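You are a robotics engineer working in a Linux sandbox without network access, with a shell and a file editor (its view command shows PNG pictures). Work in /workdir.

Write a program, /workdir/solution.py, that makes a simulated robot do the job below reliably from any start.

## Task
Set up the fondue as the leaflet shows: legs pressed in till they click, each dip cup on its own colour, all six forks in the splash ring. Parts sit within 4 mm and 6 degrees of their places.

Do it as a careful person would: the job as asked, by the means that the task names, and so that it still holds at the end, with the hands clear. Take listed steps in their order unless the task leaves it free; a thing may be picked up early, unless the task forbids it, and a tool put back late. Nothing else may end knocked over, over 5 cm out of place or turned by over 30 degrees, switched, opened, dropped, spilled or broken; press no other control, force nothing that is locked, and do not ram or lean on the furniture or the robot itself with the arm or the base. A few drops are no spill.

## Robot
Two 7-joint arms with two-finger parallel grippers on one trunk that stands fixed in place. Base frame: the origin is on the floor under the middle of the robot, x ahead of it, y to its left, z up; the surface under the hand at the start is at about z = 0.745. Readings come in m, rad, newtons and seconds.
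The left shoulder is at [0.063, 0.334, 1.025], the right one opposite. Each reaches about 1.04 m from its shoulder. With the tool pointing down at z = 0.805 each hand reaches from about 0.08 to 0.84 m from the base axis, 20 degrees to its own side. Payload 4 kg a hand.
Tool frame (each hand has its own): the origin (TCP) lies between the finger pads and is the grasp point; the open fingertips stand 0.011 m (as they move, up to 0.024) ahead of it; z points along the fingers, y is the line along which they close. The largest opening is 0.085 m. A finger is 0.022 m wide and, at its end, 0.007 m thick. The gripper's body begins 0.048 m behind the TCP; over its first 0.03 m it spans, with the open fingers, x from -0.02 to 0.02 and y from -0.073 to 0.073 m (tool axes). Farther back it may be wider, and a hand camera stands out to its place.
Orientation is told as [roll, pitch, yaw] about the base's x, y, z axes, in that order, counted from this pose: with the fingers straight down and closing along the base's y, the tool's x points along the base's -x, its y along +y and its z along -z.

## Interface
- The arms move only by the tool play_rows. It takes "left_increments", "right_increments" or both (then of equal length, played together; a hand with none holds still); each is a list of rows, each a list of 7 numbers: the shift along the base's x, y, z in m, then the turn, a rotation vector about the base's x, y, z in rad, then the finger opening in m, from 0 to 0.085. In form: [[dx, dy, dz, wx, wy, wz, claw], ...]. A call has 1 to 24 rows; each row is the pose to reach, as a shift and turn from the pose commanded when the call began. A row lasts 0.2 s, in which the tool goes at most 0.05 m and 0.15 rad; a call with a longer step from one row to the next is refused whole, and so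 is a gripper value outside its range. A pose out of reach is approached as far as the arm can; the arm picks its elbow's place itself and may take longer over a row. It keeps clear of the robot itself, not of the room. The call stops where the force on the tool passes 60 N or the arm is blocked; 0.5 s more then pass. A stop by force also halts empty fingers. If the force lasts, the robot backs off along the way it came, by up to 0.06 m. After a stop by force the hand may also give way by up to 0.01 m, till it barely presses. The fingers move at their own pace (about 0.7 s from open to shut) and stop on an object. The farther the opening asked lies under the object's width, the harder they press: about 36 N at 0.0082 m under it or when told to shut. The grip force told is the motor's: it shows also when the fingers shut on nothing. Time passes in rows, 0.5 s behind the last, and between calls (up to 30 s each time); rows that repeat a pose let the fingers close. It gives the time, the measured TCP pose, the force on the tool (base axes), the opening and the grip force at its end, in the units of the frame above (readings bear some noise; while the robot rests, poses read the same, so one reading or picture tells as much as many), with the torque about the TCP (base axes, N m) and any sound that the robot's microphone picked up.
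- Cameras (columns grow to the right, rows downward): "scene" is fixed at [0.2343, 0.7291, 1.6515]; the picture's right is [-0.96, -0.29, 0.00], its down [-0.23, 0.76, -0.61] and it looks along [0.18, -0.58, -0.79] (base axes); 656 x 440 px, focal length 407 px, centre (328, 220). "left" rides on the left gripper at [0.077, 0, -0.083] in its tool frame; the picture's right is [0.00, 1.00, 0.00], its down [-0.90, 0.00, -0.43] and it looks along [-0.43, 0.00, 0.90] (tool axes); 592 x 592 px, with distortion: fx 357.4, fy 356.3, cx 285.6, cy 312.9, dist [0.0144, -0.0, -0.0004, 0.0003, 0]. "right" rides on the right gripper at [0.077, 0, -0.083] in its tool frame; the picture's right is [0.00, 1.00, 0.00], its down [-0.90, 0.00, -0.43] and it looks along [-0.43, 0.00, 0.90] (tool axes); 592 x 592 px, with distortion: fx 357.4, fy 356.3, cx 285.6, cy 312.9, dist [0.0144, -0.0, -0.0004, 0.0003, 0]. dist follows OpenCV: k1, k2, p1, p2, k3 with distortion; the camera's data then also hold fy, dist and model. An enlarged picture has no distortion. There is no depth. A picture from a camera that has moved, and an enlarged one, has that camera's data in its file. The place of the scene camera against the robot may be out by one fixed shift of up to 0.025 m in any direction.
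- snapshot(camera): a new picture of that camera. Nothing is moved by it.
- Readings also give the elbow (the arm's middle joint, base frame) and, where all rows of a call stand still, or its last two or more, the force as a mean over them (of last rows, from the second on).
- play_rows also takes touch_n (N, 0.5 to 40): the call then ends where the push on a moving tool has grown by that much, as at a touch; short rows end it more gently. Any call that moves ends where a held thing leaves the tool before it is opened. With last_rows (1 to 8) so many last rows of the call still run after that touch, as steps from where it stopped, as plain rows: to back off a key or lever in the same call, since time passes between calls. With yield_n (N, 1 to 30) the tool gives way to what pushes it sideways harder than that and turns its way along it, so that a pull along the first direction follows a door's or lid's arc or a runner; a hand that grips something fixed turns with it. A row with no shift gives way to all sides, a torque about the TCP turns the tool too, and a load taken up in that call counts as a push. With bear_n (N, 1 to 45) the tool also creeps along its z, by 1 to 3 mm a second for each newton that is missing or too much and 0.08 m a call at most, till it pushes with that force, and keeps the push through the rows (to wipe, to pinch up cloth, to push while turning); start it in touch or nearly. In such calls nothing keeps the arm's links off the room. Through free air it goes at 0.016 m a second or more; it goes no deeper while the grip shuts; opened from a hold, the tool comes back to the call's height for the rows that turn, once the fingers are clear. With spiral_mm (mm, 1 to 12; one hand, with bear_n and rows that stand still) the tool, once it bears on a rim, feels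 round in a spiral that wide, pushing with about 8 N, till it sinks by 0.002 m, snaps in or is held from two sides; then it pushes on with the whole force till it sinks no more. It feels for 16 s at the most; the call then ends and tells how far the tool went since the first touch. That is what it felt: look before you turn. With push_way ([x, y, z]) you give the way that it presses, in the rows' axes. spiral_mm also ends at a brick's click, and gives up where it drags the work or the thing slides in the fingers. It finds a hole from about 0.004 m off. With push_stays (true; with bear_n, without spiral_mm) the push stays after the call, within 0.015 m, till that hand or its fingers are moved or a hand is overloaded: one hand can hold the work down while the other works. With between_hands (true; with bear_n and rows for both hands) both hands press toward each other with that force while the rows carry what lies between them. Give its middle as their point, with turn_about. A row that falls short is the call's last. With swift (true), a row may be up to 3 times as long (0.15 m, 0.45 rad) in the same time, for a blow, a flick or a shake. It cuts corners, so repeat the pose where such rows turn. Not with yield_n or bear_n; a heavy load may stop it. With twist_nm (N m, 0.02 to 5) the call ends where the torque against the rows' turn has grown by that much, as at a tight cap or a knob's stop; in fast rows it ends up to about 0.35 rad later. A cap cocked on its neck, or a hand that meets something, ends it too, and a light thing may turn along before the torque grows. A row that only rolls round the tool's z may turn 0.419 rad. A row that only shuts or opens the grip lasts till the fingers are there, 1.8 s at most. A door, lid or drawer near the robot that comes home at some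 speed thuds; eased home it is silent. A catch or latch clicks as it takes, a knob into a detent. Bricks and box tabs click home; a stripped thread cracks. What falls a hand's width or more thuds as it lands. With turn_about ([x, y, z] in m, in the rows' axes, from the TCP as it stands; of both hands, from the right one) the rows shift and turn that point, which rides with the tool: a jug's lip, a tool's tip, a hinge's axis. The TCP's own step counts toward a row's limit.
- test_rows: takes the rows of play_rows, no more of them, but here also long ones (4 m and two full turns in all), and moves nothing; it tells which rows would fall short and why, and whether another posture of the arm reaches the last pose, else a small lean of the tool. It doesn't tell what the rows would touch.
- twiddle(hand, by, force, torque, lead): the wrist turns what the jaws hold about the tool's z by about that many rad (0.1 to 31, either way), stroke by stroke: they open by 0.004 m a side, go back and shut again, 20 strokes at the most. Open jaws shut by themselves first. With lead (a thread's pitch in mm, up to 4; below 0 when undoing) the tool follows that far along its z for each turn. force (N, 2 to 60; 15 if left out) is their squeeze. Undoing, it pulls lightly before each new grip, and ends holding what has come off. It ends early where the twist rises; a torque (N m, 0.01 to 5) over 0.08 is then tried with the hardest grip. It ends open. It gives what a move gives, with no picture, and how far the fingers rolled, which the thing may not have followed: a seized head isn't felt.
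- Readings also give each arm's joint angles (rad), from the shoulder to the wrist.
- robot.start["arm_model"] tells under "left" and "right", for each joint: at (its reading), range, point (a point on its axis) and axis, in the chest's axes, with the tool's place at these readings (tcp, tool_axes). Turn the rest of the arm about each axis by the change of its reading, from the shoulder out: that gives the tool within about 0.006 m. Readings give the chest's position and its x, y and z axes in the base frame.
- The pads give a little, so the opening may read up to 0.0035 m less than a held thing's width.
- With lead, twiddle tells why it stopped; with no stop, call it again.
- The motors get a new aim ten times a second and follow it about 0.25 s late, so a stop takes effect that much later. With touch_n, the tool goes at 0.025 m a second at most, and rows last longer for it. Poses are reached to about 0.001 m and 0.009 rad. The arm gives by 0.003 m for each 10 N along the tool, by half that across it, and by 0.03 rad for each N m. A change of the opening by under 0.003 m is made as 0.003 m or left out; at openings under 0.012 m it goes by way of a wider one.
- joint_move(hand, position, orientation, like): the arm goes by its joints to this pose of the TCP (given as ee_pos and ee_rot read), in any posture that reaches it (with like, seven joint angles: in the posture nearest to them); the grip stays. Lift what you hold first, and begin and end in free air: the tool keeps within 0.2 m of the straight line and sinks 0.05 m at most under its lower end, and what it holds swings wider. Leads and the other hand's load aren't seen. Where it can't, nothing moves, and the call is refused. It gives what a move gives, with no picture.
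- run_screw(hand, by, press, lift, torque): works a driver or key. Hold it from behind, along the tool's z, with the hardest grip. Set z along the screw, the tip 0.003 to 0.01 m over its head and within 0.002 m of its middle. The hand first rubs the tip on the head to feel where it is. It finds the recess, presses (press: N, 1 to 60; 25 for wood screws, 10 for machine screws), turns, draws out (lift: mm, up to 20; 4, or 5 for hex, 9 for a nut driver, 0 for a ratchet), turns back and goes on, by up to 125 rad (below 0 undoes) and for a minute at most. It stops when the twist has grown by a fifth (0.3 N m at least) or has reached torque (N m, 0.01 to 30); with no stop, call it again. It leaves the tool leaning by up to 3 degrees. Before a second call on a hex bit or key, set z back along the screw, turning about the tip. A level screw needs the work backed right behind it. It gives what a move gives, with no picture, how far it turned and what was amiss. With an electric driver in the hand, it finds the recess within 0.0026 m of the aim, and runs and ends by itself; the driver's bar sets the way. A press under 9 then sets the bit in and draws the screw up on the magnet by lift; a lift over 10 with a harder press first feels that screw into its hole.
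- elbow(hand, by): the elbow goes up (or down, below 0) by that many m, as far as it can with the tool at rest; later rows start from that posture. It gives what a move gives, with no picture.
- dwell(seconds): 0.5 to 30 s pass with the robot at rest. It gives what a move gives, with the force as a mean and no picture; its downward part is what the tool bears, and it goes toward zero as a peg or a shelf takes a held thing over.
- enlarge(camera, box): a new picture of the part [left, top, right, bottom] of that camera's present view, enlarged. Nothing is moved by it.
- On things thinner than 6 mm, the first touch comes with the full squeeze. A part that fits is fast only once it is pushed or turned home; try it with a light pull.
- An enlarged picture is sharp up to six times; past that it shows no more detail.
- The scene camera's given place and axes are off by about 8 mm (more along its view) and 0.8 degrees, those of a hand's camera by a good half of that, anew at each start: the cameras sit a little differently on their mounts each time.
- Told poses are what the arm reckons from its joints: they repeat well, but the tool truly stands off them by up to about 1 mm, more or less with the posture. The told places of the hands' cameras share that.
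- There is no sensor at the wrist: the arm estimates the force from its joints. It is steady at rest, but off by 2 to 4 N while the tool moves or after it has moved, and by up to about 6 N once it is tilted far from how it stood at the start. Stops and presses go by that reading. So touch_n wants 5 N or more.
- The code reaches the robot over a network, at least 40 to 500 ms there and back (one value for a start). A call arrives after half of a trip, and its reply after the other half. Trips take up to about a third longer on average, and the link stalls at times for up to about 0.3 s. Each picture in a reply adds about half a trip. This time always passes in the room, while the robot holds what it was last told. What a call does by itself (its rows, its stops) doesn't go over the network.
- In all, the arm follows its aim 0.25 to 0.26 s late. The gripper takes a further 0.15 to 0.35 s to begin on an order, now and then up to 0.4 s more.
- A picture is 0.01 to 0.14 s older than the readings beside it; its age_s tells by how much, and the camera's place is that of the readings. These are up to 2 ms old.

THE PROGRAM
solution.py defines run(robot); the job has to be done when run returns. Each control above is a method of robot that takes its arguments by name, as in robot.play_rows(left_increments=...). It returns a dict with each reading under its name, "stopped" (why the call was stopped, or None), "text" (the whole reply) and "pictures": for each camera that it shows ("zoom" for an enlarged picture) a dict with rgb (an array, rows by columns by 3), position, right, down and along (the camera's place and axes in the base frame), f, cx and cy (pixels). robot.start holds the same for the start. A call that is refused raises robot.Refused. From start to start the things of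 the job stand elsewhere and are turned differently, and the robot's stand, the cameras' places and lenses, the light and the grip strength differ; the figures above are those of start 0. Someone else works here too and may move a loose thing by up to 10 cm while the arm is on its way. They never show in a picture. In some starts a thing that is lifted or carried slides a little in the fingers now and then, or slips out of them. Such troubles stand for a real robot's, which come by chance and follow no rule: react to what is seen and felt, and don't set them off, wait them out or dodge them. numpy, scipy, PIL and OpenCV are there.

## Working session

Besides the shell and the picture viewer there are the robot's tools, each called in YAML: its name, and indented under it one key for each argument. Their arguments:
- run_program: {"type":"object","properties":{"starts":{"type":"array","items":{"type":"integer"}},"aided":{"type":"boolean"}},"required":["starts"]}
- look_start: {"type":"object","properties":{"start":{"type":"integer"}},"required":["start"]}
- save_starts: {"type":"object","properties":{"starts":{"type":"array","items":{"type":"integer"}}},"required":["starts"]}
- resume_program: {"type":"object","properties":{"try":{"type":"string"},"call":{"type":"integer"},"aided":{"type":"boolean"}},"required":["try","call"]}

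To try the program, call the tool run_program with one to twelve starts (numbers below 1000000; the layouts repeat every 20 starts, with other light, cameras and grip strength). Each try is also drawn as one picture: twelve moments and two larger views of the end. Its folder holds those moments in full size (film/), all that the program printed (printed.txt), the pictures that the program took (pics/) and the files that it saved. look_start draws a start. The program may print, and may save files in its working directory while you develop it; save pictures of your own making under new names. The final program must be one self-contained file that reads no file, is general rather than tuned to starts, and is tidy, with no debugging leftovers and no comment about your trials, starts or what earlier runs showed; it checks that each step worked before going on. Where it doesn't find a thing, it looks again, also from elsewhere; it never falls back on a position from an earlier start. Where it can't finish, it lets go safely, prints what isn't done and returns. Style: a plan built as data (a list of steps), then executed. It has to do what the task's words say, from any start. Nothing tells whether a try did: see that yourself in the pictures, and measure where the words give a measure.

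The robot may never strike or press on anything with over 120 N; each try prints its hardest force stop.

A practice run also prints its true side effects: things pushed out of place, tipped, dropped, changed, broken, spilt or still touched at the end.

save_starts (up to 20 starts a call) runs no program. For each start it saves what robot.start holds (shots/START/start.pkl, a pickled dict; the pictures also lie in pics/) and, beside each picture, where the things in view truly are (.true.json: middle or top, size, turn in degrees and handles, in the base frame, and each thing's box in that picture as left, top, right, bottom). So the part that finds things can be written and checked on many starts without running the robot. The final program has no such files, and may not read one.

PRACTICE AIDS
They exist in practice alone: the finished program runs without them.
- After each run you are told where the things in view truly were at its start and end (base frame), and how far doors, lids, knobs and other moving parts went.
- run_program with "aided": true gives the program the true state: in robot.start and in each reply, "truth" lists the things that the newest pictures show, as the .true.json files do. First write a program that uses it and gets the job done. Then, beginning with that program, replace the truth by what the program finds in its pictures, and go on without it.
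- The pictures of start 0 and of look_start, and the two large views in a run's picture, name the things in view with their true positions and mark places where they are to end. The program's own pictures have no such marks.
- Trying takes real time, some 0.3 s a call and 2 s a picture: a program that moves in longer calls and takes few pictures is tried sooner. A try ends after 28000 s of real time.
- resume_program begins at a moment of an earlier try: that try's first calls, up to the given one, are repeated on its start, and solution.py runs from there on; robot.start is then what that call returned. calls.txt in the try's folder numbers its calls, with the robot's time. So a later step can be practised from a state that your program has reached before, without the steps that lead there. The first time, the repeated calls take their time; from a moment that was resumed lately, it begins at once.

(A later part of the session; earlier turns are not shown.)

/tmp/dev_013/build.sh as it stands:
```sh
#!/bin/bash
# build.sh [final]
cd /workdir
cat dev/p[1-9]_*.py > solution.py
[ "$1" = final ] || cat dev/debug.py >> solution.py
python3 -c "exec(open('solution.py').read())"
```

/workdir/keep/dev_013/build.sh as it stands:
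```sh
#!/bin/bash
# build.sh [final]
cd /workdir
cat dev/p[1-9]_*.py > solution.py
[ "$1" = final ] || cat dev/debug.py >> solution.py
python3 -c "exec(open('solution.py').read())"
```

run_program:
  starts: [0,2,5,8,12,14,17]
  aided: true

```text
start 0: the program ran to its end; ended at 1346 s after 657 calls; force stops 0; side effects: none; picture: runs/021_start0/film.png
truly, at the start (base frame, m): fondue board middle [0.397, 0.009, 0.755], turned -93.0 degrees; burner cup middle [0.266, 0.283, 0.762], turned -99.0 degrees; flame regulator middle [0.391, 0.237, 0.756], turned 18.0 degrees; pot ring middle [0.327, 0.408, 0.751], turned 1.0 degrees; fondue pot middle [0.339, -0.243, 0.787], turned 1.0 degrees; splash ring middle [0.581, 0.489, 0.756], turned 43.0 degrees; fondue fork middle [0.523, -0.234, 0.842], turned -83.0 degrees; fondue fork middle [0.528, -0.278, 0.842], turned -83.0 degrees; fondue fork middle [0.533, -0.323, 0.842], turned -83.0 degrees; fondue fork middle [0.573, -0.228, 0.842], turned -83.0 degrees; fondue fork middle [0.578, -0.273, 0.842], turned -83.0 degrees; fondue fork middle [0.583, -0.317, 0.842], turned -83.0 degrees; green dip cup middle [0.594, -0.032, 0.765], turned -90.0 degrees; yellow dip cup middle [0.583, 0.052, 0.765], turned -106.0 degrees; blue dip cup middle [0.579, 0.154, 0.765], turned -67.0 degrees; white dip cup middle [0.557, -0.135, 0.765], turned 106.0 degrees
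truly, at the end (base frame, m): fondue board middle [0.397, 0.009, 0.755], turned -93.0 degrees; pot ring middle [0.409, 0.008, 0.827], turned -93.0 degrees; fondue pot middle [0.409, -0.028, 0.869], turned -73.0 degrees; splash ring middle [0.398, 0.011, 0.916], turned 27.0 degrees; fondue fork middle [0.357, -0.01, 0.928], turned -137.0 degrees; fondue fork middle [0.439, 0.032, 0.928], turned -17.0 degrees; fondue fork middle [0.436, -0.014, 0.928], turned -137.0 degrees; fondue fork middle [0.395, -0.035, 0.928], turned -26.0 degrees; fondue fork middle [0.359, 0.036, 0.928], turned -12.0 degrees; green dip cup middle [0.354, 0.133, 0.773], turned 163.0 degrees; yellow dip cup middle [0.34, -0.11, 0.773], turned -123.0 degrees; white dip cup middle [0.44, -0.115, 0.773], turned 163.0 degrees; stand leg middle [0.363, 0.077, 0.793], turned 68.0 degrees; fork stand middle [0.552, -0.276, 0.791], turned -83.0 degrees
flame regulator: the part has slipped out of the fingers
flame regulator: the hand cannot get near enough to look
leg 2: the part has slipped out of the fingers
leg 3: the part has slipped out of the fingers
blue dip cup: the part has slipped out of the fingers
green dip cup: the part has slipped out of the fingers
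fork 1: the part has slipped out of the fingers
The fondue is set up.

start 2: the program ran to its end; ended at 1279 s after 599 calls; force stops 0; side effects: none; picture: runs/021_start2/film.png
truly, at the start (base frame, m): fondue board middle [0.481, 0.089, 0.755], turned -90.0 degrees; burner cup middle [0.349, 0.319, 0.762], turned 26.0 degrees; flame regulator middle [0.462, 0.344, 0.756], turned -93.0 degrees; pot ring middle [0.43, 0.468, 0.751], turned 177.0 degrees; fondue pot middle [0.397, -0.257, 0.787], turned -72.0 degrees; splash ring middle [0.665, 0.473, 0.756], turned 21.0 degrees; fondue fork middle [0.551, -0.165, 0.842], turned -88.0 degrees; fondue fork middle [0.553, -0.21, 0.842], turned -88.0 degrees; fondue fork middle [0.555, -0.255, 0.842], turned -88.0 degrees; fondue fork middle [0.601, -0.163, 0.842], turned -88.0 degrees; fondue fork middle [0.603, -0.208, 0.842], turned -88.0 degrees; fondue fork middle [0.604, -0.253, 0.842], turned -88.0 degrees; green dip cup middle [0.658, -0.02, 0.765], turned 151.0 degrees; yellow dip cup middle [0.671, 0.095, 0.765], turned 71.0 degrees; blue dip cup middle [0.651, 0.183, 0.765], turned -123.0 degrees; white dip cup middle [0.68, -0.151, 0.765], turned -153.0 degrees
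truly, at the end (base frame, m): fondue board middle [0.481, 0.089, 0.755], turned -90.0 degrees; burner cup middle [0.481, 0.089, 0.77], turned -169.0 degrees; flame regulator middle [0.481, 0.09, 0.79], turned -149.0 degrees; pot ring middle [0.475, 0.078, 0.827], turned 150.0 degrees; fondue pot middle [0.495, 0.052, 0.869], turned -70.0 degrees; splash ring middle [0.481, 0.089, 0.916], turned -30.0 degrees; fondue fork middle [0.48, 0.135, 0.928], turned -27.0 degrees; fondue fork middle [0.52, 0.067, 0.928], turned -165.0 degrees; fondue fork middle [0.521, 0.113, 0.928], turned -43.0 degrees; fondue fork middle [0.441, 0.112, 0.928], turned -12.0 degrees; fondue fork middle [0.481, 0.043, 0.928], turned 33.0 degrees; fondue fork middle [0.441, 0.066, 0.928], turned -43.0 degrees; green dip cup middle [0.43, 0.211, 0.773], turned 166.0 degrees; yellow dip cup middle [0.432, -0.033, 0.773], turned 102.0 degrees; blue dip cup middle [0.531, 0.212, 0.773], turned -152.0 degrees; white dip cup middle [0.532, -0.032, 0.773], turned -3.0 degrees
burner cup: the part has slipped out of the fingers
burner cup: the part has slipped out of the fingers
burner cup: the part has slipped out of the fingers
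pot ring: the part has slipped out of the fingers
pot ring: the part does not go into its seat
splash ring: the part has slipped out of the fingers
fork 3: the part has slipped out of the fingers
fork 5: the part has slipped out of the fingers
The fondue is set up.

start 5: the program ran to its end; ended at 1612 s after 730 calls; force stops 0; side effects: none; picture: runs/021_start5/film.png
truly, at the start (base frame, m): fondue board middle [0.397, 0.142, 0.755], turned -85.0 degrees; burner cup middle [0.262, 0.421, 0.762], turned -7.0 degrees; flame regulator middle [0.363, 0.364, 0.756], turned -22.0 degrees; pot ring middle [0.346, 0.591, 0.751], turned -127.0 degrees; fondue pot middle [0.339, -0.213, 0.787], turned -78.0 degrees; splash ring middle [0.574, 0.578, 0.756], turned 107.0 degrees; fondue fork middle [0.585, -0.042, 0.842], turned -89.0 degrees; fondue fork middle [0.585, -0.087, 0.842], turned -89.0 degrees; fondue fork middle [0.586, -0.132, 0.842], turned -89.0 degrees; fondue fork middle [0.635, -0.041, 0.842], turned -89.0 degrees; fondue fork middle [0.635, -0.086, 0.842], turned -89.0 degrees; fondue fork middle [0.636, -0.131, 0.842], turned -89.0 degrees; green dip cup middle [0.585, 0.27, 0.765], turned -175.0 degrees; yellow dip cup middle [0.573, 0.15, 0.765], turned -178.0 degrees; blue dip cup middle [0.634, 0.363, 0.765], turned -118.0 degrees; white dip cup middle [0.619, -0.229, 0.765], turned -112.0 degrees
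truly, at the end (base frame, m): fondue board middle [0.397, 0.142, 0.755], turned -85.0 degrees; burner cup middle [0.398, 0.142, 0.77], turned -17.0 degrees; flame regulator middle [0.398, 0.142, 0.79], turned -55.0 degrees; pot ring middle [0.391, 0.13, 0.827], turned 155.0 degrees; fondue pot middle [0.412, 0.105, 0.869], turned -65.0 degrees; splash ring middle [0.394, 0.141, 0.916], turned 95.0 degrees; fondue fork middle [0.352, 0.16, 0.928], turned -145.0 degrees; fondue fork middle [0.39, 0.187, 0.928], turned -144.0 degrees; fondue fork middle [0.432, 0.167, 0.928], turned -8.0 degrees; fondue fork middle [0.436, 0.122, 0.928], turned -130.0 degrees; fondue fork middle [0.356, 0.114, 0.928], turned -38.0 degrees; fondue fork middle [0.398, 0.095, 0.928], turned -40.0 degrees; green dip cup middle [0.336, 0.259, 0.773], turned -136.0 degrees; yellow dip cup middle [0.359, 0.016, 0.773], turned -143.0 degrees; blue dip cup middle [0.436, 0.269, 0.773], turned -143.0 degrees; white dip cup middle [0.458, 0.025, 0.773], turned -77.0 degrees
burner cup: the part has slipped out of the fingers
leg 3: the part has slipped out of the fingers
green dip cup: the part has slipped out of the fingers
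pot: the part has slipped out of the fingers
splash ring: the part has slipped out of the fingers
fork 1: the part has slipped out of the fingers
fork 2: the part has slipped out of the fingers
fork 4: the part has slipped out of the fingers
fork 6: the part was not found
fork 6: the part has slipped out of the fingers
The fondue is set up.

start 8: the program ran to its end; ended at 1429 s after 721 calls; force stops 0; side effects: none; picture: runs/021_start8/film.png
truly, at the start (base frame, m): fondue board middle [0.375, 0.015, 0.755], turned -91.0 degrees; burner cup middle [0.315, 0.254, 0.762], turned 42.0 degrees; flame regulator middle [0.4, 0.26, 0.756], turned -90.0 degrees; pot ring middle [0.335, 0.446, 0.751], turned -112.0 degrees; fondue pot middle [0.342, -0.295, 0.787], turned 174.0 degrees; splash ring middle [0.532, 0.461, 0.756], turned -76.0 degrees; fondue fork middle [0.493, -0.194, 0.842], turned -87.0 degrees; fondue fork middle [0.496, -0.239, 0.842], turned -87.0 degrees; fondue fork middle [0.498, -0.284, 0.842], turned -87.0 degrees; fondue fork middle [0.543, -0.191, 0.842], turned -87.0 degrees; fondue fork middle [0.546, -0.236, 0.842], turned -87.0 degrees; fondue fork middle [0.548, -0.281, 0.842], turned -87.0 degrees; green dip cup middle [0.56, -0.033, 0.765], turned 126.0 degrees; yellow dip cup middle [0.565, 0.061, 0.765], turned -104.0 degrees; blue dip cup middle [0.584, 0.167, 0.765], turned -71.0 degrees; white dip cup middle [0.668, -0.24, 0.765], turned 89.0 degrees
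truly, at the end (base frame, m): fondue board middle [0.375, 0.015, 0.755], turned -91.0 degrees; burner cup middle [0.374, 0.015, 0.77], turned -84.0 degrees; pot ring middle [0.388, 0.014, 0.827], turned -91.0 degrees; fondue pot middle [0.389, -0.023, 0.869], turned -71.0 degrees; splash ring middle [0.377, 0.015, 0.916], turned -91.0 degrees; fondue fork middle [0.416, -0.008, 0.928], turned 149.0 degrees; fondue fork middle [0.377, 0.061, 0.928], turned -28.0 degrees; fondue fork middle [0.375, -0.031, 0.928], turned -12.0 degrees; fondue fork middle [0.336, -0.007, 0.928], turned -88.0 degrees; fondue fork middle [0.337, 0.039, 0.928], turned -13.0 degrees; green dip cup middle [0.328, 0.139, 0.773], turned -157.0 degrees; yellow dip cup middle [0.321, -0.105, 0.773], turned -110.0 degrees; blue dip cup middle [0.428, 0.135, 0.773], turned -72.0 degrees; white dip cup middle [0.422, -0.108, 0.773], turned 133.0 degrees; stand leg middle [0.338, 0.081, 0.793], turned 113.0 degrees; stand leg middle [0.451, 0.013, 0.793], turned -102.0 degrees
burner cup: the part has slipped out of the fingers
flame regulator: the part has slipped out of the fingers
leg 1: the part has slipped out of the fingers
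leg 2: the part has slipped out of the fingers
leg 3: the part has slipped out of the fingers
yellow dip cup: the part has slipped out of the fingers
pot ring: the part has slipped out of the fingers
fork 3: the part has slipped out of the fingers
fork 5: the part has slipped out of the fingers
The fondue is set up.

start 12: the program ran to its end; ended at 1645 s after 793 calls; force stops 0; side effects: none; picture: runs/021_start12/film.png
truly, at the start (base frame, m): fondue board middle [0.559, 0.06, 0.755], turned -90.0 degrees; burner cup middle [0.405, 0.135, 0.762], turned 91.0 degrees; flame regulator middle [0.508, 0.343, 0.756], turned 167.0 degrees; pot ring middle [0.557, 0.516, 0.751], turned 13.0 degrees; fondue pot middle [0.52, -0.284, 0.787], turned 80.0 degrees; splash ring middle [0.793, 0.526, 0.756], turned 146.0 degrees; fondue fork middle [0.64, -0.15, 0.842], turned -90.0 degrees; fondue fork middle [0.64, -0.195, 0.842], turned -90.0 degrees; fondue fork middle [0.64, -0.24, 0.842], turned -90.0 degrees; fondue fork middle [0.69, -0.15, 0.842], turned -90.0 degrees; fondue fork middle [0.69, -0.195, 0.842], turned -90.0 degrees; fondue fork middle [0.69, -0.24, 0.842], turned -90.0 degrees; green dip cup middle [0.738, 0.062, 0.765], turned -56.0 degrees; yellow dip cup middle [0.755, -0.055, 0.765], turned 37.0 degrees; blue dip cup middle [0.73, 0.196, 0.765], turned -167.0 degrees; white dip cup middle [0.804, -0.206, 0.765], turned -156.0 degrees
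truly, at the end (base frame, m): fondue board middle [0.559, 0.059, 0.755], turned -90.0 degrees; pot ring middle [0.553, 0.048, 0.827], turned 150.0 degrees; fondue pot middle [0.573, 0.021, 0.869], turned -69.0 degrees; splash ring middle [0.56, 0.058, 0.916], turned 30.0 degrees; fondue fork middle [0.559, 0.104, 0.928], turned -30.0 degrees; fondue fork middle [0.599, 0.081, 0.928], turned -75.0 degrees; fondue fork middle [0.723, -0.015, 0.752], turned -139.0 degrees; fondue fork middle [0.6, 0.036, 0.928], turned -60.0 degrees; green dip cup middle [0.509, 0.181, 0.773], turned -85.0 degrees; yellow dip cup middle [0.509, -0.064, 0.773], turned 82.0 degrees; blue dip cup middle [0.609, 0.181, 0.773], turned 114.0 degrees; white dip cup middle [0.609, -0.063, 0.773], turned -36.0 degrees; stand leg middle [0.635, 0.06, 0.793], turned 135.0 degrees
burner cup: the part has slipped out of the fingers
leg 3: the part has slipped out of the fingers
leg 3: no grasp reaches the part
leg 3: the fingers did not close on the part
blue dip cup: the part has slipped out of the fingers
pot ring: the fingers did not close on the part
fork 6: the part has slipped out of the fingers
fork 6: no grasp reaches the part
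fork 6: no grasp reaches the part
fork 6: no grasp reaches the part
fork 6: no grasp reaches the part
fork 6: no grasp reaches the part
fork 6: the fingers did not close on the part
fork 6: no grasp reaches the part
fork 6: no grasp reaches the part
GAVE UP gave up on the fork 6
The fondue is set up.

start 14: the program ran to its end; ended at 1392 s after 702 calls; force stops 0; side effects: none; picture: runs/021_start14/film.png
truly, at the start (base frame, m): fondue board middle [0.41, 0.08, 0.755], turned -90.0 degrees; burner cup middle [0.297, 0.322, 0.762], turned -61.0 degrees; flame regulator middle [0.395, 0.333, 0.756], turned -102.0 degrees; pot ring middle [0.34, 0.481, 0.751], turned 85.0 degrees; fondue pot middle [0.346, -0.235, 0.787], turned -1.0 degrees; splash ring middle [0.59, 0.471, 0.756], turned -141.0 degrees; fondue fork middle [0.49, -0.15, 0.842], turned -90.0 degrees; fondue fork middle [0.49, -0.195, 0.842], turned -90.0 degrees; fondue fork middle [0.49, -0.24, 0.842], turned -90.0 degrees; fondue fork middle [0.54, -0.15, 0.842], turned -90.0 degrees; fondue fork middle [0.54, -0.195, 0.842], turned -90.0 degrees; fondue fork middle [0.54, -0.24, 0.842], turned -90.0 degrees; green dip cup middle [0.594, 0.158, 0.765], turned -167.0 degrees; yellow dip cup middle [0.585, 0.052, 0.765], turned -162.0 degrees; blue dip cup middle [0.256, 0.226, 0.765], turned -75.0 degrees; white dip cup middle [0.632, -0.113, 0.765], turned -67.0 degrees
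truly, at the end (base frame, m): fondue board middle [0.41, 0.08, 0.755], turned -90.0 degrees; burner cup middle [0.411, 0.079, 0.77], turned -90.0 degrees; flame regulator middle [0.411, 0.079, 0.79], turned 0.0 degrees; pot ring middle [0.403, 0.091, 0.827], turned 30.0 degrees; fondue pot middle [0.424, 0.042, 0.869], turned -71.0 degrees; splash ring middle [0.41, 0.081, 0.916], turned 31.0 degrees; fondue fork middle [0.41, 0.035, 0.928], turned -78.0 degrees; fondue fork middle [0.37, 0.104, 0.928], turned 2.0 degrees; fondue fork middle [0.45, 0.058, 0.928], turned -164.0 degrees; fondue fork middle [0.37, 0.057, 0.928], turned -134.0 degrees; fondue fork middle [0.409, 0.127, 0.928], turned -29.0 degrees; green dip cup middle [0.36, 0.202, 0.773], turned -173.0 degrees; yellow dip cup middle [0.36, -0.042, 0.773], turned -132.0 degrees; blue dip cup middle [0.46, 0.202, 0.773], turned -60.0 degrees; white dip cup middle [0.461, -0.042, 0.773], turned 23.0 degrees; stand leg middle [0.372, 0.146, 0.793], turned -118.0 degrees
flame regulator: the part has slipped out of the fingers
flame regulator: the part has slipped out of the fingers
leg 1: the part has slipped out of the fingers
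leg 2: the part has slipped out of the fingers
pot ring: the part has slipped out of the fingers
pot: the part has slipped out of the fingers
splash ring: the part has slipped out of the fingers
splash ring: the part has slipped out of the fingers
fork 4: the part has slipped out of the fingers
fork 5: the part has slipped out of the fingers
fork 6: the part has slipped out of the fingers
The fondue is set up.

start 17: the program ran to its end; ended at 1270 s after 572 calls; force stops 0; side effects: none; picture: runs/021_start17/film.png
truly, at the start (base frame, m): fondue board middle [0.441, 0.035, 0.755], turned -88.0 degrees; burner cup middle [0.275, 0.187, 0.762], turned -5.0 degrees; flame regulator middle [0.658, 0.365, 0.756], turned 161.0 degrees; pot ring middle [0.331, 0.414, 0.751], turned -177.0 degrees; fondue pot middle [0.333, -0.286, 0.787], turned -70.0 degrees; splash ring middle [0.514, 0.5, 0.756], turned 76.0 degrees; fondue fork middle [0.483, -0.212, 0.842], turned -74.0 degrees; fondue fork middle [0.495, -0.255, 0.842], turned -74.0 degrees; fondue fork middle [0.507, -0.298, 0.842], turned -74.0 degrees; fondue fork middle [0.531, -0.198, 0.842], turned -74.0 degrees; fondue fork middle [0.543, -0.242, 0.842], turned -74.0 degrees; fondue fork middle [0.555, -0.285, 0.842], turned -74.0 degrees; green dip cup middle [0.633, -0.185, 0.765], turned -92.0 degrees; yellow dip cup middle [0.267, 0.015, 0.765], turned -28.0 degrees; blue dip cup middle [0.625, -0.108, 0.765], turned 18.0 degrees; white dip cup middle [0.632, 0.055, 0.765], turned 154.0 degrees
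truly, at the end (base frame, m): fondue board middle [0.441, 0.035, 0.755], turned -88.0 degrees; burner cup middle [0.44, 0.035, 0.77], turned -17.0 degrees; pot ring middle [0.435, 0.046, 0.827], turned 32.0 degrees; fondue pot middle [0.457, -0.003, 0.869], turned -67.0 degrees; splash ring middle [0.442, 0.034, 0.916], turned -29.0 degrees; fondue fork middle [0.441, 0.08, 0.928], turned 134.0 degrees; fondue fork middle [0.402, 0.009, 0.928], turned -135.0 degrees; fondue fork middle [0.482, 0.057, 0.928], turned -13.0 degrees; fondue fork middle [0.402, 0.056, 0.928], turned 2.0 degrees; fondue fork middle [0.443, -0.012, 0.928], turned -41.0 degrees; fondue fork middle [0.482, 0.011, 0.928], turned -60.0 degrees; green dip cup middle [0.386, 0.155, 0.773], turned 0.0 degrees; yellow dip cup middle [0.396, -0.088, 0.773], turned 3.0 degrees; blue dip cup middle [0.487, 0.159, 0.773], turned 6.0 degrees; white dip cup middle [0.496, -0.086, 0.773], turned 120.0 degrees; stand leg middle [0.405, -0.032, 0.793], turned -132.0 degrees
leg 3: the part has slipped out of the fingers
white dip cup: the part is not where it was
pot ring: the part has slipped out of the fingers
pot: the part has slipped out of the fingers
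fork 1: the part has slipped out of the fingers
fork 3: the part has slipped out of the fingers
fork 4: the part has slipped out of the fingers
fork 6: the part has slipped out of the fingers
The fondue is set up.
```

```bash
cd /workdir && ls dev runs | head -100 && wc -l dev/p*.py && cat dev/build.sh
```

```text
dev:
build.sh
crop.py
cuphand.py
debug.py
det.py
drops.py
fallsim.py
geo0.py
lc.sh
lg.sh
meas.py
mot0.py
mot1.py
mount0.pkl
movesim.py
p1_base.py
p2_parts.py
p3_see.py
p4_arm.py
p5_find.py
p5b_stray.py
p6_room.py
p7_job.py
plansim.py
potfloor.py
pothand.py
shapefit.py
sheet.py
slips.py
stack.py
stats.py
stats2.py
strays.py
sub.py
told.py
told2.py
tv.py
vis0.py
x_survey.py

runs:
002_start0
003_start0
004_start6
005_start6
006_start0
007_start0
008_start1
008_start12
008_start3
008_start9
009_start3
013_start0
013_start12
013_start2
013_start4
013_start5
013_start6
013_start7
013_start8
014_start1
014_start10
014_start11
014_start13
014_start3
014_start9
015_start14
015_start15
015_start16
015_start17
015_start18
015_start19
016_start20
016_start21
016_start22
016_start23
016_start24
016_start25
016_start26
016_start27
017_start1
017_start4
017_start7
018_start24
018_start7
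019_start28
019_start29
019_start30
019_start31
019_start32
019_start33
019_start34
019_start35
020_start36
020_start37
020_start38
020_start39
020_start40
020_start41
  131 dev/p1_base.py
  168 dev/p2_parts.py
  205 dev/p3_see.py
  138 dev/p4_arm.py
  170 dev/p5_find.py
  103 dev/p5b_stray.py
  328 dev/p6_room.py
  468 dev/p7_job.py
   59 dev/plansim.py
   26 dev/potfloor.py
   26 dev/pothand.py
 1822 total
#!/bin/bash
# build.sh [final]
cd /workdir
cat $(LC_ALL=C ls dev/p[1-9]*.py) > solution.py
[ "$1" = final ] || cat dev/debug.py >> solution.py
python3 -c "exec(open('solution.py').read())"
```

```bash
cd /workdir && cat dev/p1_base.py dev/p2_parts.py
```

```text
"""Set up the fondue set as its leaflet shows.

The hand cameras are first calibrated on the board and the table is surveyed. Each part
is then found by fitting its known edges to the pictures, measured again in the hand,
lowered into its seat by feel and checked by eye.
"""
from collections import Counter, namedtuple
from copy import copy
from dataclasses import dataclass, field, replace
from functools import lru_cache
from itertools import permutations, product

import cv2
import numpy as np
from numpy.linalg import inv as inverse
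from scipy.ndimage import gaussian_filter, maximum_filter
from scipy.optimize import least_squares
from scipy.spatial.transform import Rotation

MM = 0.001
DEG = np.pi / 180
UP = np.array([0.0, 0.0, 1.0])
TABLE = 0.745


class Failed(Exception):
    """A step did not work out."""


# ---------------------------------------------------------------- poses (4 x 4 matrices)

def frame(position=(0, 0, 0), axes=np.eye(3)):
    pose = np.eye(4)
    pose[:3, :3], pose[:3, 3] = axes, position
    return pose


def turn(vector):
    return Rotation.from_rotvec(vector).as_matrix()


def upright(x, y, z, yaw=0.0):
    c, s = np.cos(yaw), np.sin(yaw)
    return frame((x, y, z), [[c, -s, 0], [s, c, 0], [0, 0, 1]])


def raised(pose, height):
    return frame((0, 0, height)) @ pose


def carry(pose, points):
    return np.asarray(points) @ pose[:3, :3].T + pose[:3, 3]


def nudge(pose, change, pivot):
    """Shift a pose by change[:3] and turn it by change[3:] about the pivot frame's origin and axes."""
    return pivot @ frame(change[:3], turn(change[3:])) @ inverse(pivot) @ pose


def difference(pose, start):
    """The shift and the rotation vector that lead from start to pose."""
    return pose[:3, 3] - start[:3, 3], Rotation.from_matrix(pose[:3, :3] @ start[:3, :3].T).as_rotvec()


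def gap(a, b):
    return np.linalg.norm(a[:2, 3] - b[:2, 3])


def yaw_of(pose):
    return np.arctan2(pose[1, 0], pose[0, 0])


def tilt_of(pose):
    return np.arccos(np.clip(pose[2, 2], -1, 1))


def wrap(angle, period=2 * np.pi):
    return (angle + period / 2) % period - period / 2


def unit(vectors):
    return vectors / np.maximum(np.linalg.norm(vectors, axis=-1, keepdims=True), 1e-12)


def around(count, radius, first=0.0):
    angles = first + 2 * np.pi * np.arange(count) / count
    return list(zip(radius * np.cos(angles), radius * np.sin(angles)))


def turns(count):
    return [upright(0, 0, 0, 2 * np.pi * index / count) for index in range(count)]


# ---------------------------------------------------------------- the hand

FINGERS_DOWN = np.diag([-1.0, 1.0, -1.0])
CAMERA = frame((0.077, 0, -0.083), unit(np.array([[0, 1, 0], [-0.903, 0, -0.43], [-0.43, 0, 0.903]])).T)
WIDEST = 0.085


def hand_axes(yaw, lean=0.0):
    """Fingers down, turned by yaw, then leant about their closing line toward the camera's side."""
    return turn(yaw * UP) @ turn((0, -lean, 0)) @ FINGERS_DOWN


def fingertip(opening):
    """How far the fingertips stand ahead of the TCP: they swing on links."""
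    link = 0.0575
    return link * np.sqrt(1 - (opening / 2 / link - 0.1) ** 2) - 0.0332


def finger_blocks(opening):
    """Convex blocks round the two fingers and their links, as points in the tool frame."""
    pad, tip = opening / 2, fingertip(opening)
    finger = [(0.011, pad, pad + 0.007, tip), (0.011, pad, pad + 0.012, tip - 0.008),
              (0.011, pad, pad + 0.016, tip - 0.022), (0.011, pad, pad + 0.019, tip - 0.038)]
    links = [(0.014, pad + 0.006, pad + 0.022, tip - 0.028), (0.020, pad, pad + 0.036, tip - 0.048),
             (0.020, 0.004, 0.070, -0.066)]
    return [np.array([(sx * x, side * y, z) for x, inner, outer, z in slices
                      for y in (inner, outer) for sx in (-1, 0, 1)])
            for slices in (finger, links) for side in (-1, 1)]


@lru_cache(maxsize=None)
def hand_points(opening):
    """Points on the outside of the fingers, the gripper's body, the wrist and the camera."""
    body = [(x, y, z) for z in np.arange(-0.08, -0.35, -0.03) for x, y in around(8, 0.045)]
    camera = [(x, y, z) for x, z in ((0.058, -0.072), (0.092, -0.062), (0.105, -0.09)) for y in (-0.02, 0, 0.02)]
    return np.vstack(finger_blocks(opening) + [body, camera])


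# ---------------------------------------------------------------- the parts

# Which arc of a circle shows: its middle against the eye's side, and half its length from above and from below.
WHOLE, NEAR, FAR = (0, np.pi, np.pi), (0, 1.35, 1.35), (np.pi, 1.35, 1.35)
TOP, BOTTOM, MOUTH, BASE = (0, np.pi, 1.5), (0, 1.5, np.pi), (0, np.pi, 0), (0, 0, np.pi)


@dataclass
class Shape:
    """The edges by which a thing is seen, in mm, in its own frame (origin under its axis)."""
    circles: list = field(default_factory=list)  # x, y, z, radius, the arc that shows
    rods: list = field(default_factory=list)     # one end, other end, radius (two if it tapers)
    lines: list = field(default_factory=list)    # one end, other end

    def plus(self, circles):
        return replace(self, circles=self.circles + circles)

    @property
    def round(self):
        """The edges that look the same however the thing is turned."""
        return Shape([circle for circle in self.circles if circle[:2] == (0, 0)],
                     [rod for rod in self.rods if rod[0][:2] == (0, 0)])

    @property
    def marks(self):
        """The edges that tell how the thing is turned."""
        return Shape([circle for circle in self.circles if circle[:2] != (0, 0)],
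                     [rod for rod in self.rods if rod[0][:2] != (0, 0)], self.lines)

    def outline(self, eyes, density=1.0):
        """Edge points and their directions (eyes x points x 3) as seen from each eye; no direction if hidden."""
        eyes = np.atleast_2d(eyes) / MM
        points, ways = [], []
        for x, y, z, radius, (middle, above, below) in self.circles:
            count = max(6, int(density * min(16 + 1.6 * radius, 90) * (1 if max(above, below) > 2 else 0.5)))
            bearing = np.arctan2(eyes[:, 1:2] - y, eyes[:, :1] - x) + middle
            spread = np.where(eyes[:, 2:] > z, above, below)
            angles = bearing + spread * np.linspace(-1, 1, count) * (1 - 1 / count)
            cos, sin = np.cos(angles), np.sin(angles)
            points.append(np.stack([x + radius * cos, y + radius * sin, z + 0 * cos], -1))
            ways.append(np.stack([-sin, cos, 0 * cos], -1) * (spread[..., None] > 0))
        for start, end, *radii in self.rods + [(*line, 0) for line in self.lines]:
            axis = np.subtract(end, start)
            count = max(3, int(density * min(np.linalg.norm(axis) / 2.5, 30)))
            middle, radius = np.linspace(start, end, count), np.linspace(radii[0], radii[-1], count)[:, None]
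            side = np.cross(unit(axis), eyes - start)[:, None]
            side, shown = unit(side), np.linalg.norm(side, axis=2, keepdims=True) > 2 * radius
            for sign in (-1, 1) if radii[0] else (1,):
                points.append(middle + sign * radius * side)
                ways.append(unit(axis + sign * (radii[-1] - radii[0]) * side) * shown)
        return np.concatenate(points, 1) * MM, np.concatenate(ways, 1)


@dataclass(frozen=True, eq=False)
class Kind:
    """A kind of part. Lengths are in mm, in the part's own frame."""
    shape: Shape
    bulk: list               # upright cylinders that enclose it: x, y, radius, bottom, top
    folds: int = 0           # in how many turns about its axis it looks the same; 0 if round
    dark: bool = False
    skin: tuple = (0, 0)     # radius and height of a circle that shows its colour
    width: float = 0         # across the grip
    grip: tuple = (0, 0)     # the lowest and highest level that the pads cover
    wall: float = 0          # radius of the wall that is pinched; 0 if it is taken across its middle
    bearings: tuple = tuple(range(0, 360, 15))  # where a finger may stand, in degrees
    sway: float = 0          # how far it may tilt sideways between the pads, in rad
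    level: float = 0         # how high above the table it stands before the job
    holder: float = 0        # height of the rack or block that it then stands in
    entry: float = 13        # how far it sinks into its seat
    leeway: float = 3.5      # how far off its seat it may be left
    in_hand: Shape = None    # its edges as the hand that holds it sees them, if they differ
    all_round: Shape = None  # its edges from any side, should it fall
    holds: tuple = ()        # levels at which it can then be taken, each with its width there
    lies_at: float = 90      # its tilt when it lies on its side, in degrees

    @property
    def top(self):
        return max(cylinder[4] for cylinder in self.bulk) * MM

    @property
    def core(self):
        return self.bulk[0][2] * MM

    @property
    def middle(self):
        return frame((0, 0, np.mean(self.bulk[0][3:]) * MM))

    @property
    def radius(self):
        return max(np.hypot(x, y) + radius for x, y, radius, _, _ in self.bulk) * MM

    def blocks(self, margin=0):
        return [MM * np.array([(x + dx, y + dy, z) for dx, dy in around(16, radius + margin)
                               for z in (bottom - margin, top + margin)]) for x, y, radius, bottom, top in self.bulk]


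def rims(*circles):
    return [(0, 0, *circle) for circle in circles]


def sides(*rods):
    return [((0, 0, bottom), (0, 0, top), *radii) for bottom, top, *radii in rods]


BOARD_TOP = 21
LEG_SHOULDER = 68
CUP_SEATS = [(122, 50), (-122, 50), (122, -50), (-122, -50)]
LEG_SEATS = around(3, 76, 90 * DEG)
SLEEVES = around(6, 46)
HOLLOWS = [(0, 0, 29.7)] + [(x, y, 22.7) for x, y in CUP_SEATS] + [(x, y, 7.3) for x, y in LEG_SEATS]

HOLLOW = Shape(rims((BOARD_TOP, 22.7, WHOLE)))
BOARD = Kind(
    Shape([(x, y, BOARD_TOP, radius, WHOLE) for x, y, radius in HOLLOWS],
          lines=[((-148, y, BOARD_TOP), (148, y, BOARD_TOP)) for y in (-98, 98)]
          + [((x, -86, BOARD_TOP), (x, 86, BOARD_TOP)) for x in (-160, 160)]),
    bulk=[], folds=1)
BURNER = Kind(
    Shape(rims((33.6, 28.9, WHOLE), (32.7, 25.7, FAR), (34, 26.2, NEAR))),
    bulk=[(0, 0, 29, 0, 34)], skin=(27.6, 33.7), width=58, grip=(18, 34), holds=((22, 58), (12, 58)),
    all_round=Shape(rims((33.6, 28.9, TOP), (33.4, 26, MOUTH), (0.3, 28.7, BOTTOM)), sides((3, 31, 28.9))))
REGULATOR = Kind(
    Shape(rims((10, 29, FAR), (8, 29, NEAR), (20.6, 11.4, WHOLE), (20.6, 13.6, FAR))
          + [(x, y, 10.1, 2.95, WHOLE) for x, y in around(12, 21.6)]),
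    bulk=[(0, 0, 29, 0, 10), (0, 0, 14, 10, 21)], folds=12, dark=True, skin=(27, 10),
    width=27.5, grip=(11.8, 21), entry=7, holds=((6, 58),),
    all_round=Shape(rims((10, 29, TOP), (0, 29, BOTTOM), (20.6, 13.6, MOUTH), (20.6, 11.4, MOUTH), (0, 11.4, BASE))))
LEG = Kind(
    Shape(rims((68, 6.9, WHOLE), (68, 3.5, NEAR), (80, 1.5, WHOLE)), sides((15, 66, 6.9), (69.5, 76, 3.5))),
    bulk=[(0, 0, 7, 0, 68), (0, 0, 3.5, 68, 80)], dark=True, skin=(0, 45),
    width=14, grip=(38, 68), level=4, holder=15.5, holds=((52, 14), (34, 14), (14, 14)),
    in_hand=Shape(rims((68, 6.9, NEAR), (68, 3.5, NEAR), (80, 1.5, WHOLE), (2, 6.9, NEAR)),
                  sides((4, 34, 6.8), (69.5, 76, 3.5))),
    all_round=Shape(rims((68, 6.9, TOP), (1, 6.6, BOTTOM), (80, 1.5, TOP)), sides((4, 66, 6.9), (69.5, 76, 3.5))))
CUP_RIM = Shape(rims((40.2, 26.95, WHOLE), (40.2, 23.45, WHOLE)))
CUP = Kind(
    CUP_RIM, bulk=[(0, 0, 27, 0, 40)], skin=(21, 37), width=53, grip=(25, 40), sway=0.15,
    holds=((30, 52), (12, 45)), lies_at=83, in_hand=CUP_RIM.plus(rims((0, 21.3, NEAR))),
    all_round=Shape(rims((40.2, 26.95, TOP), (40.2, 23.45, MOUTH), (0, 21.7, BOTTOM)),
                    sides((2, 14, 21.9), (18, 38, 22.4, 26.5))))
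POT_RING = Kind(
    Shape(rims((11.2, 60.1, FAR), (0.5, 60.1, NEAR), (0, 52, FAR), (9.8, 52, NEAR))
          + [(x, y, z, radius, half) for x, y in LEG_SEATS
             for z, radius, half in ((11.3, 9.5, FAR), (0, 9.5, NEAR), (11.3, 5.6, WHOLE))]),
    bulk=[(0, 0, 60, 0, 12)] + [(x, y, 9.5, 0, 12) for x, y in LEG_SEATS], folds=3, dark=True, skin=(57, 11.3),
    width=8.5, grip=(2, 12), wall=56, bearings=tuple(lug + off for lug in (90, 210, 330) for off in (35, 60, 85)))
POT_RIM_AND_HANDLE = Shape(
    rims((84.5, 63.7, WHOLE), (84.5, 66.5, WHOLE)),
    rods=[((92, 0, 63.4), (138, 0, 63.4), 10.9)] + 3 * [((70, 0, 63.4), (81, 0, 63.4), 6.9)],
    lines=2 * [((82, -4, 70), (82, 4, 70))])
POT = Kind(
    POT_RIM_AND_HANDLE, bulk=[(0, 0, 67, 0, 85)] + [(x, 0, 13, 51, 74) for x in range(80, 140, 14)], folds=1,
    skin=(65.2, 84.5), width=4.5, grip=(53, 85), wall=65.5, bearings=tuple(range(30, 331, 15)), entry=8, leeway=2.3,
    in_hand=POT_RIM_AND_HANDLE.plus(rims((10.5, 58.3, FAR), (14.8, 63.5, FAR), (13.5, 66.7, NEAR))))
SPLASH_RING = Kind(
    Shape(rims((10, 68, WHOLE), (22.8, 25.75, WHOLE), (22.8, 28.3, FAR))
          + [(x, y, z, radius, WHOLE) for x, y in SLEEVES for z, radius in ((17.2, 4.5), (18.7, 5.9))]),
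    bulk=[(0, 0, 68, 0, 10), (0, 0, 29, 10, 23)], folds=6, skin=(60, 10), width=57, grip=(12, 23),
    bearings=tuple(range(30, 360, 60)), entry=8)
FORK = Kind(
    Shape(rims((170, 5, WHOLE), (80, 6.3, NEAR)), sides((84, 162, 6.7))),
    bulk=[(0, 0, 7, 78, 170), (0, 0, 3.5, 0, 78)], dark=True, skin=(0, 130),
    width=14, grip=(143, 170), level=12, holder=92, entry=78, holds=((145, 14), (120, 14), (95, 14), (50, 3.5)),
    in_hand=Shape(rims((170, 5, WHOLE), (80, 6.3, NEAR), (66.6, 3.4, NEAR)), sides((84, 135, 6.7), (24, 60, 1.72))),
    all_round=Shape(rims((170, 5, TOP), (80, 6.3, BOTTOM)), sides((84, 162, 6.7), (68, 78, 3.4), (24, 64, 1.72))))
LEAFLET = Shape(lines=[((0, -205, 5), (0, 205, 5)), ((48, -195, 88), (48, 195, 88))]
                + [((0, y, 5), (140, y, 247)) for y in (-210.5, 210.5)])
```

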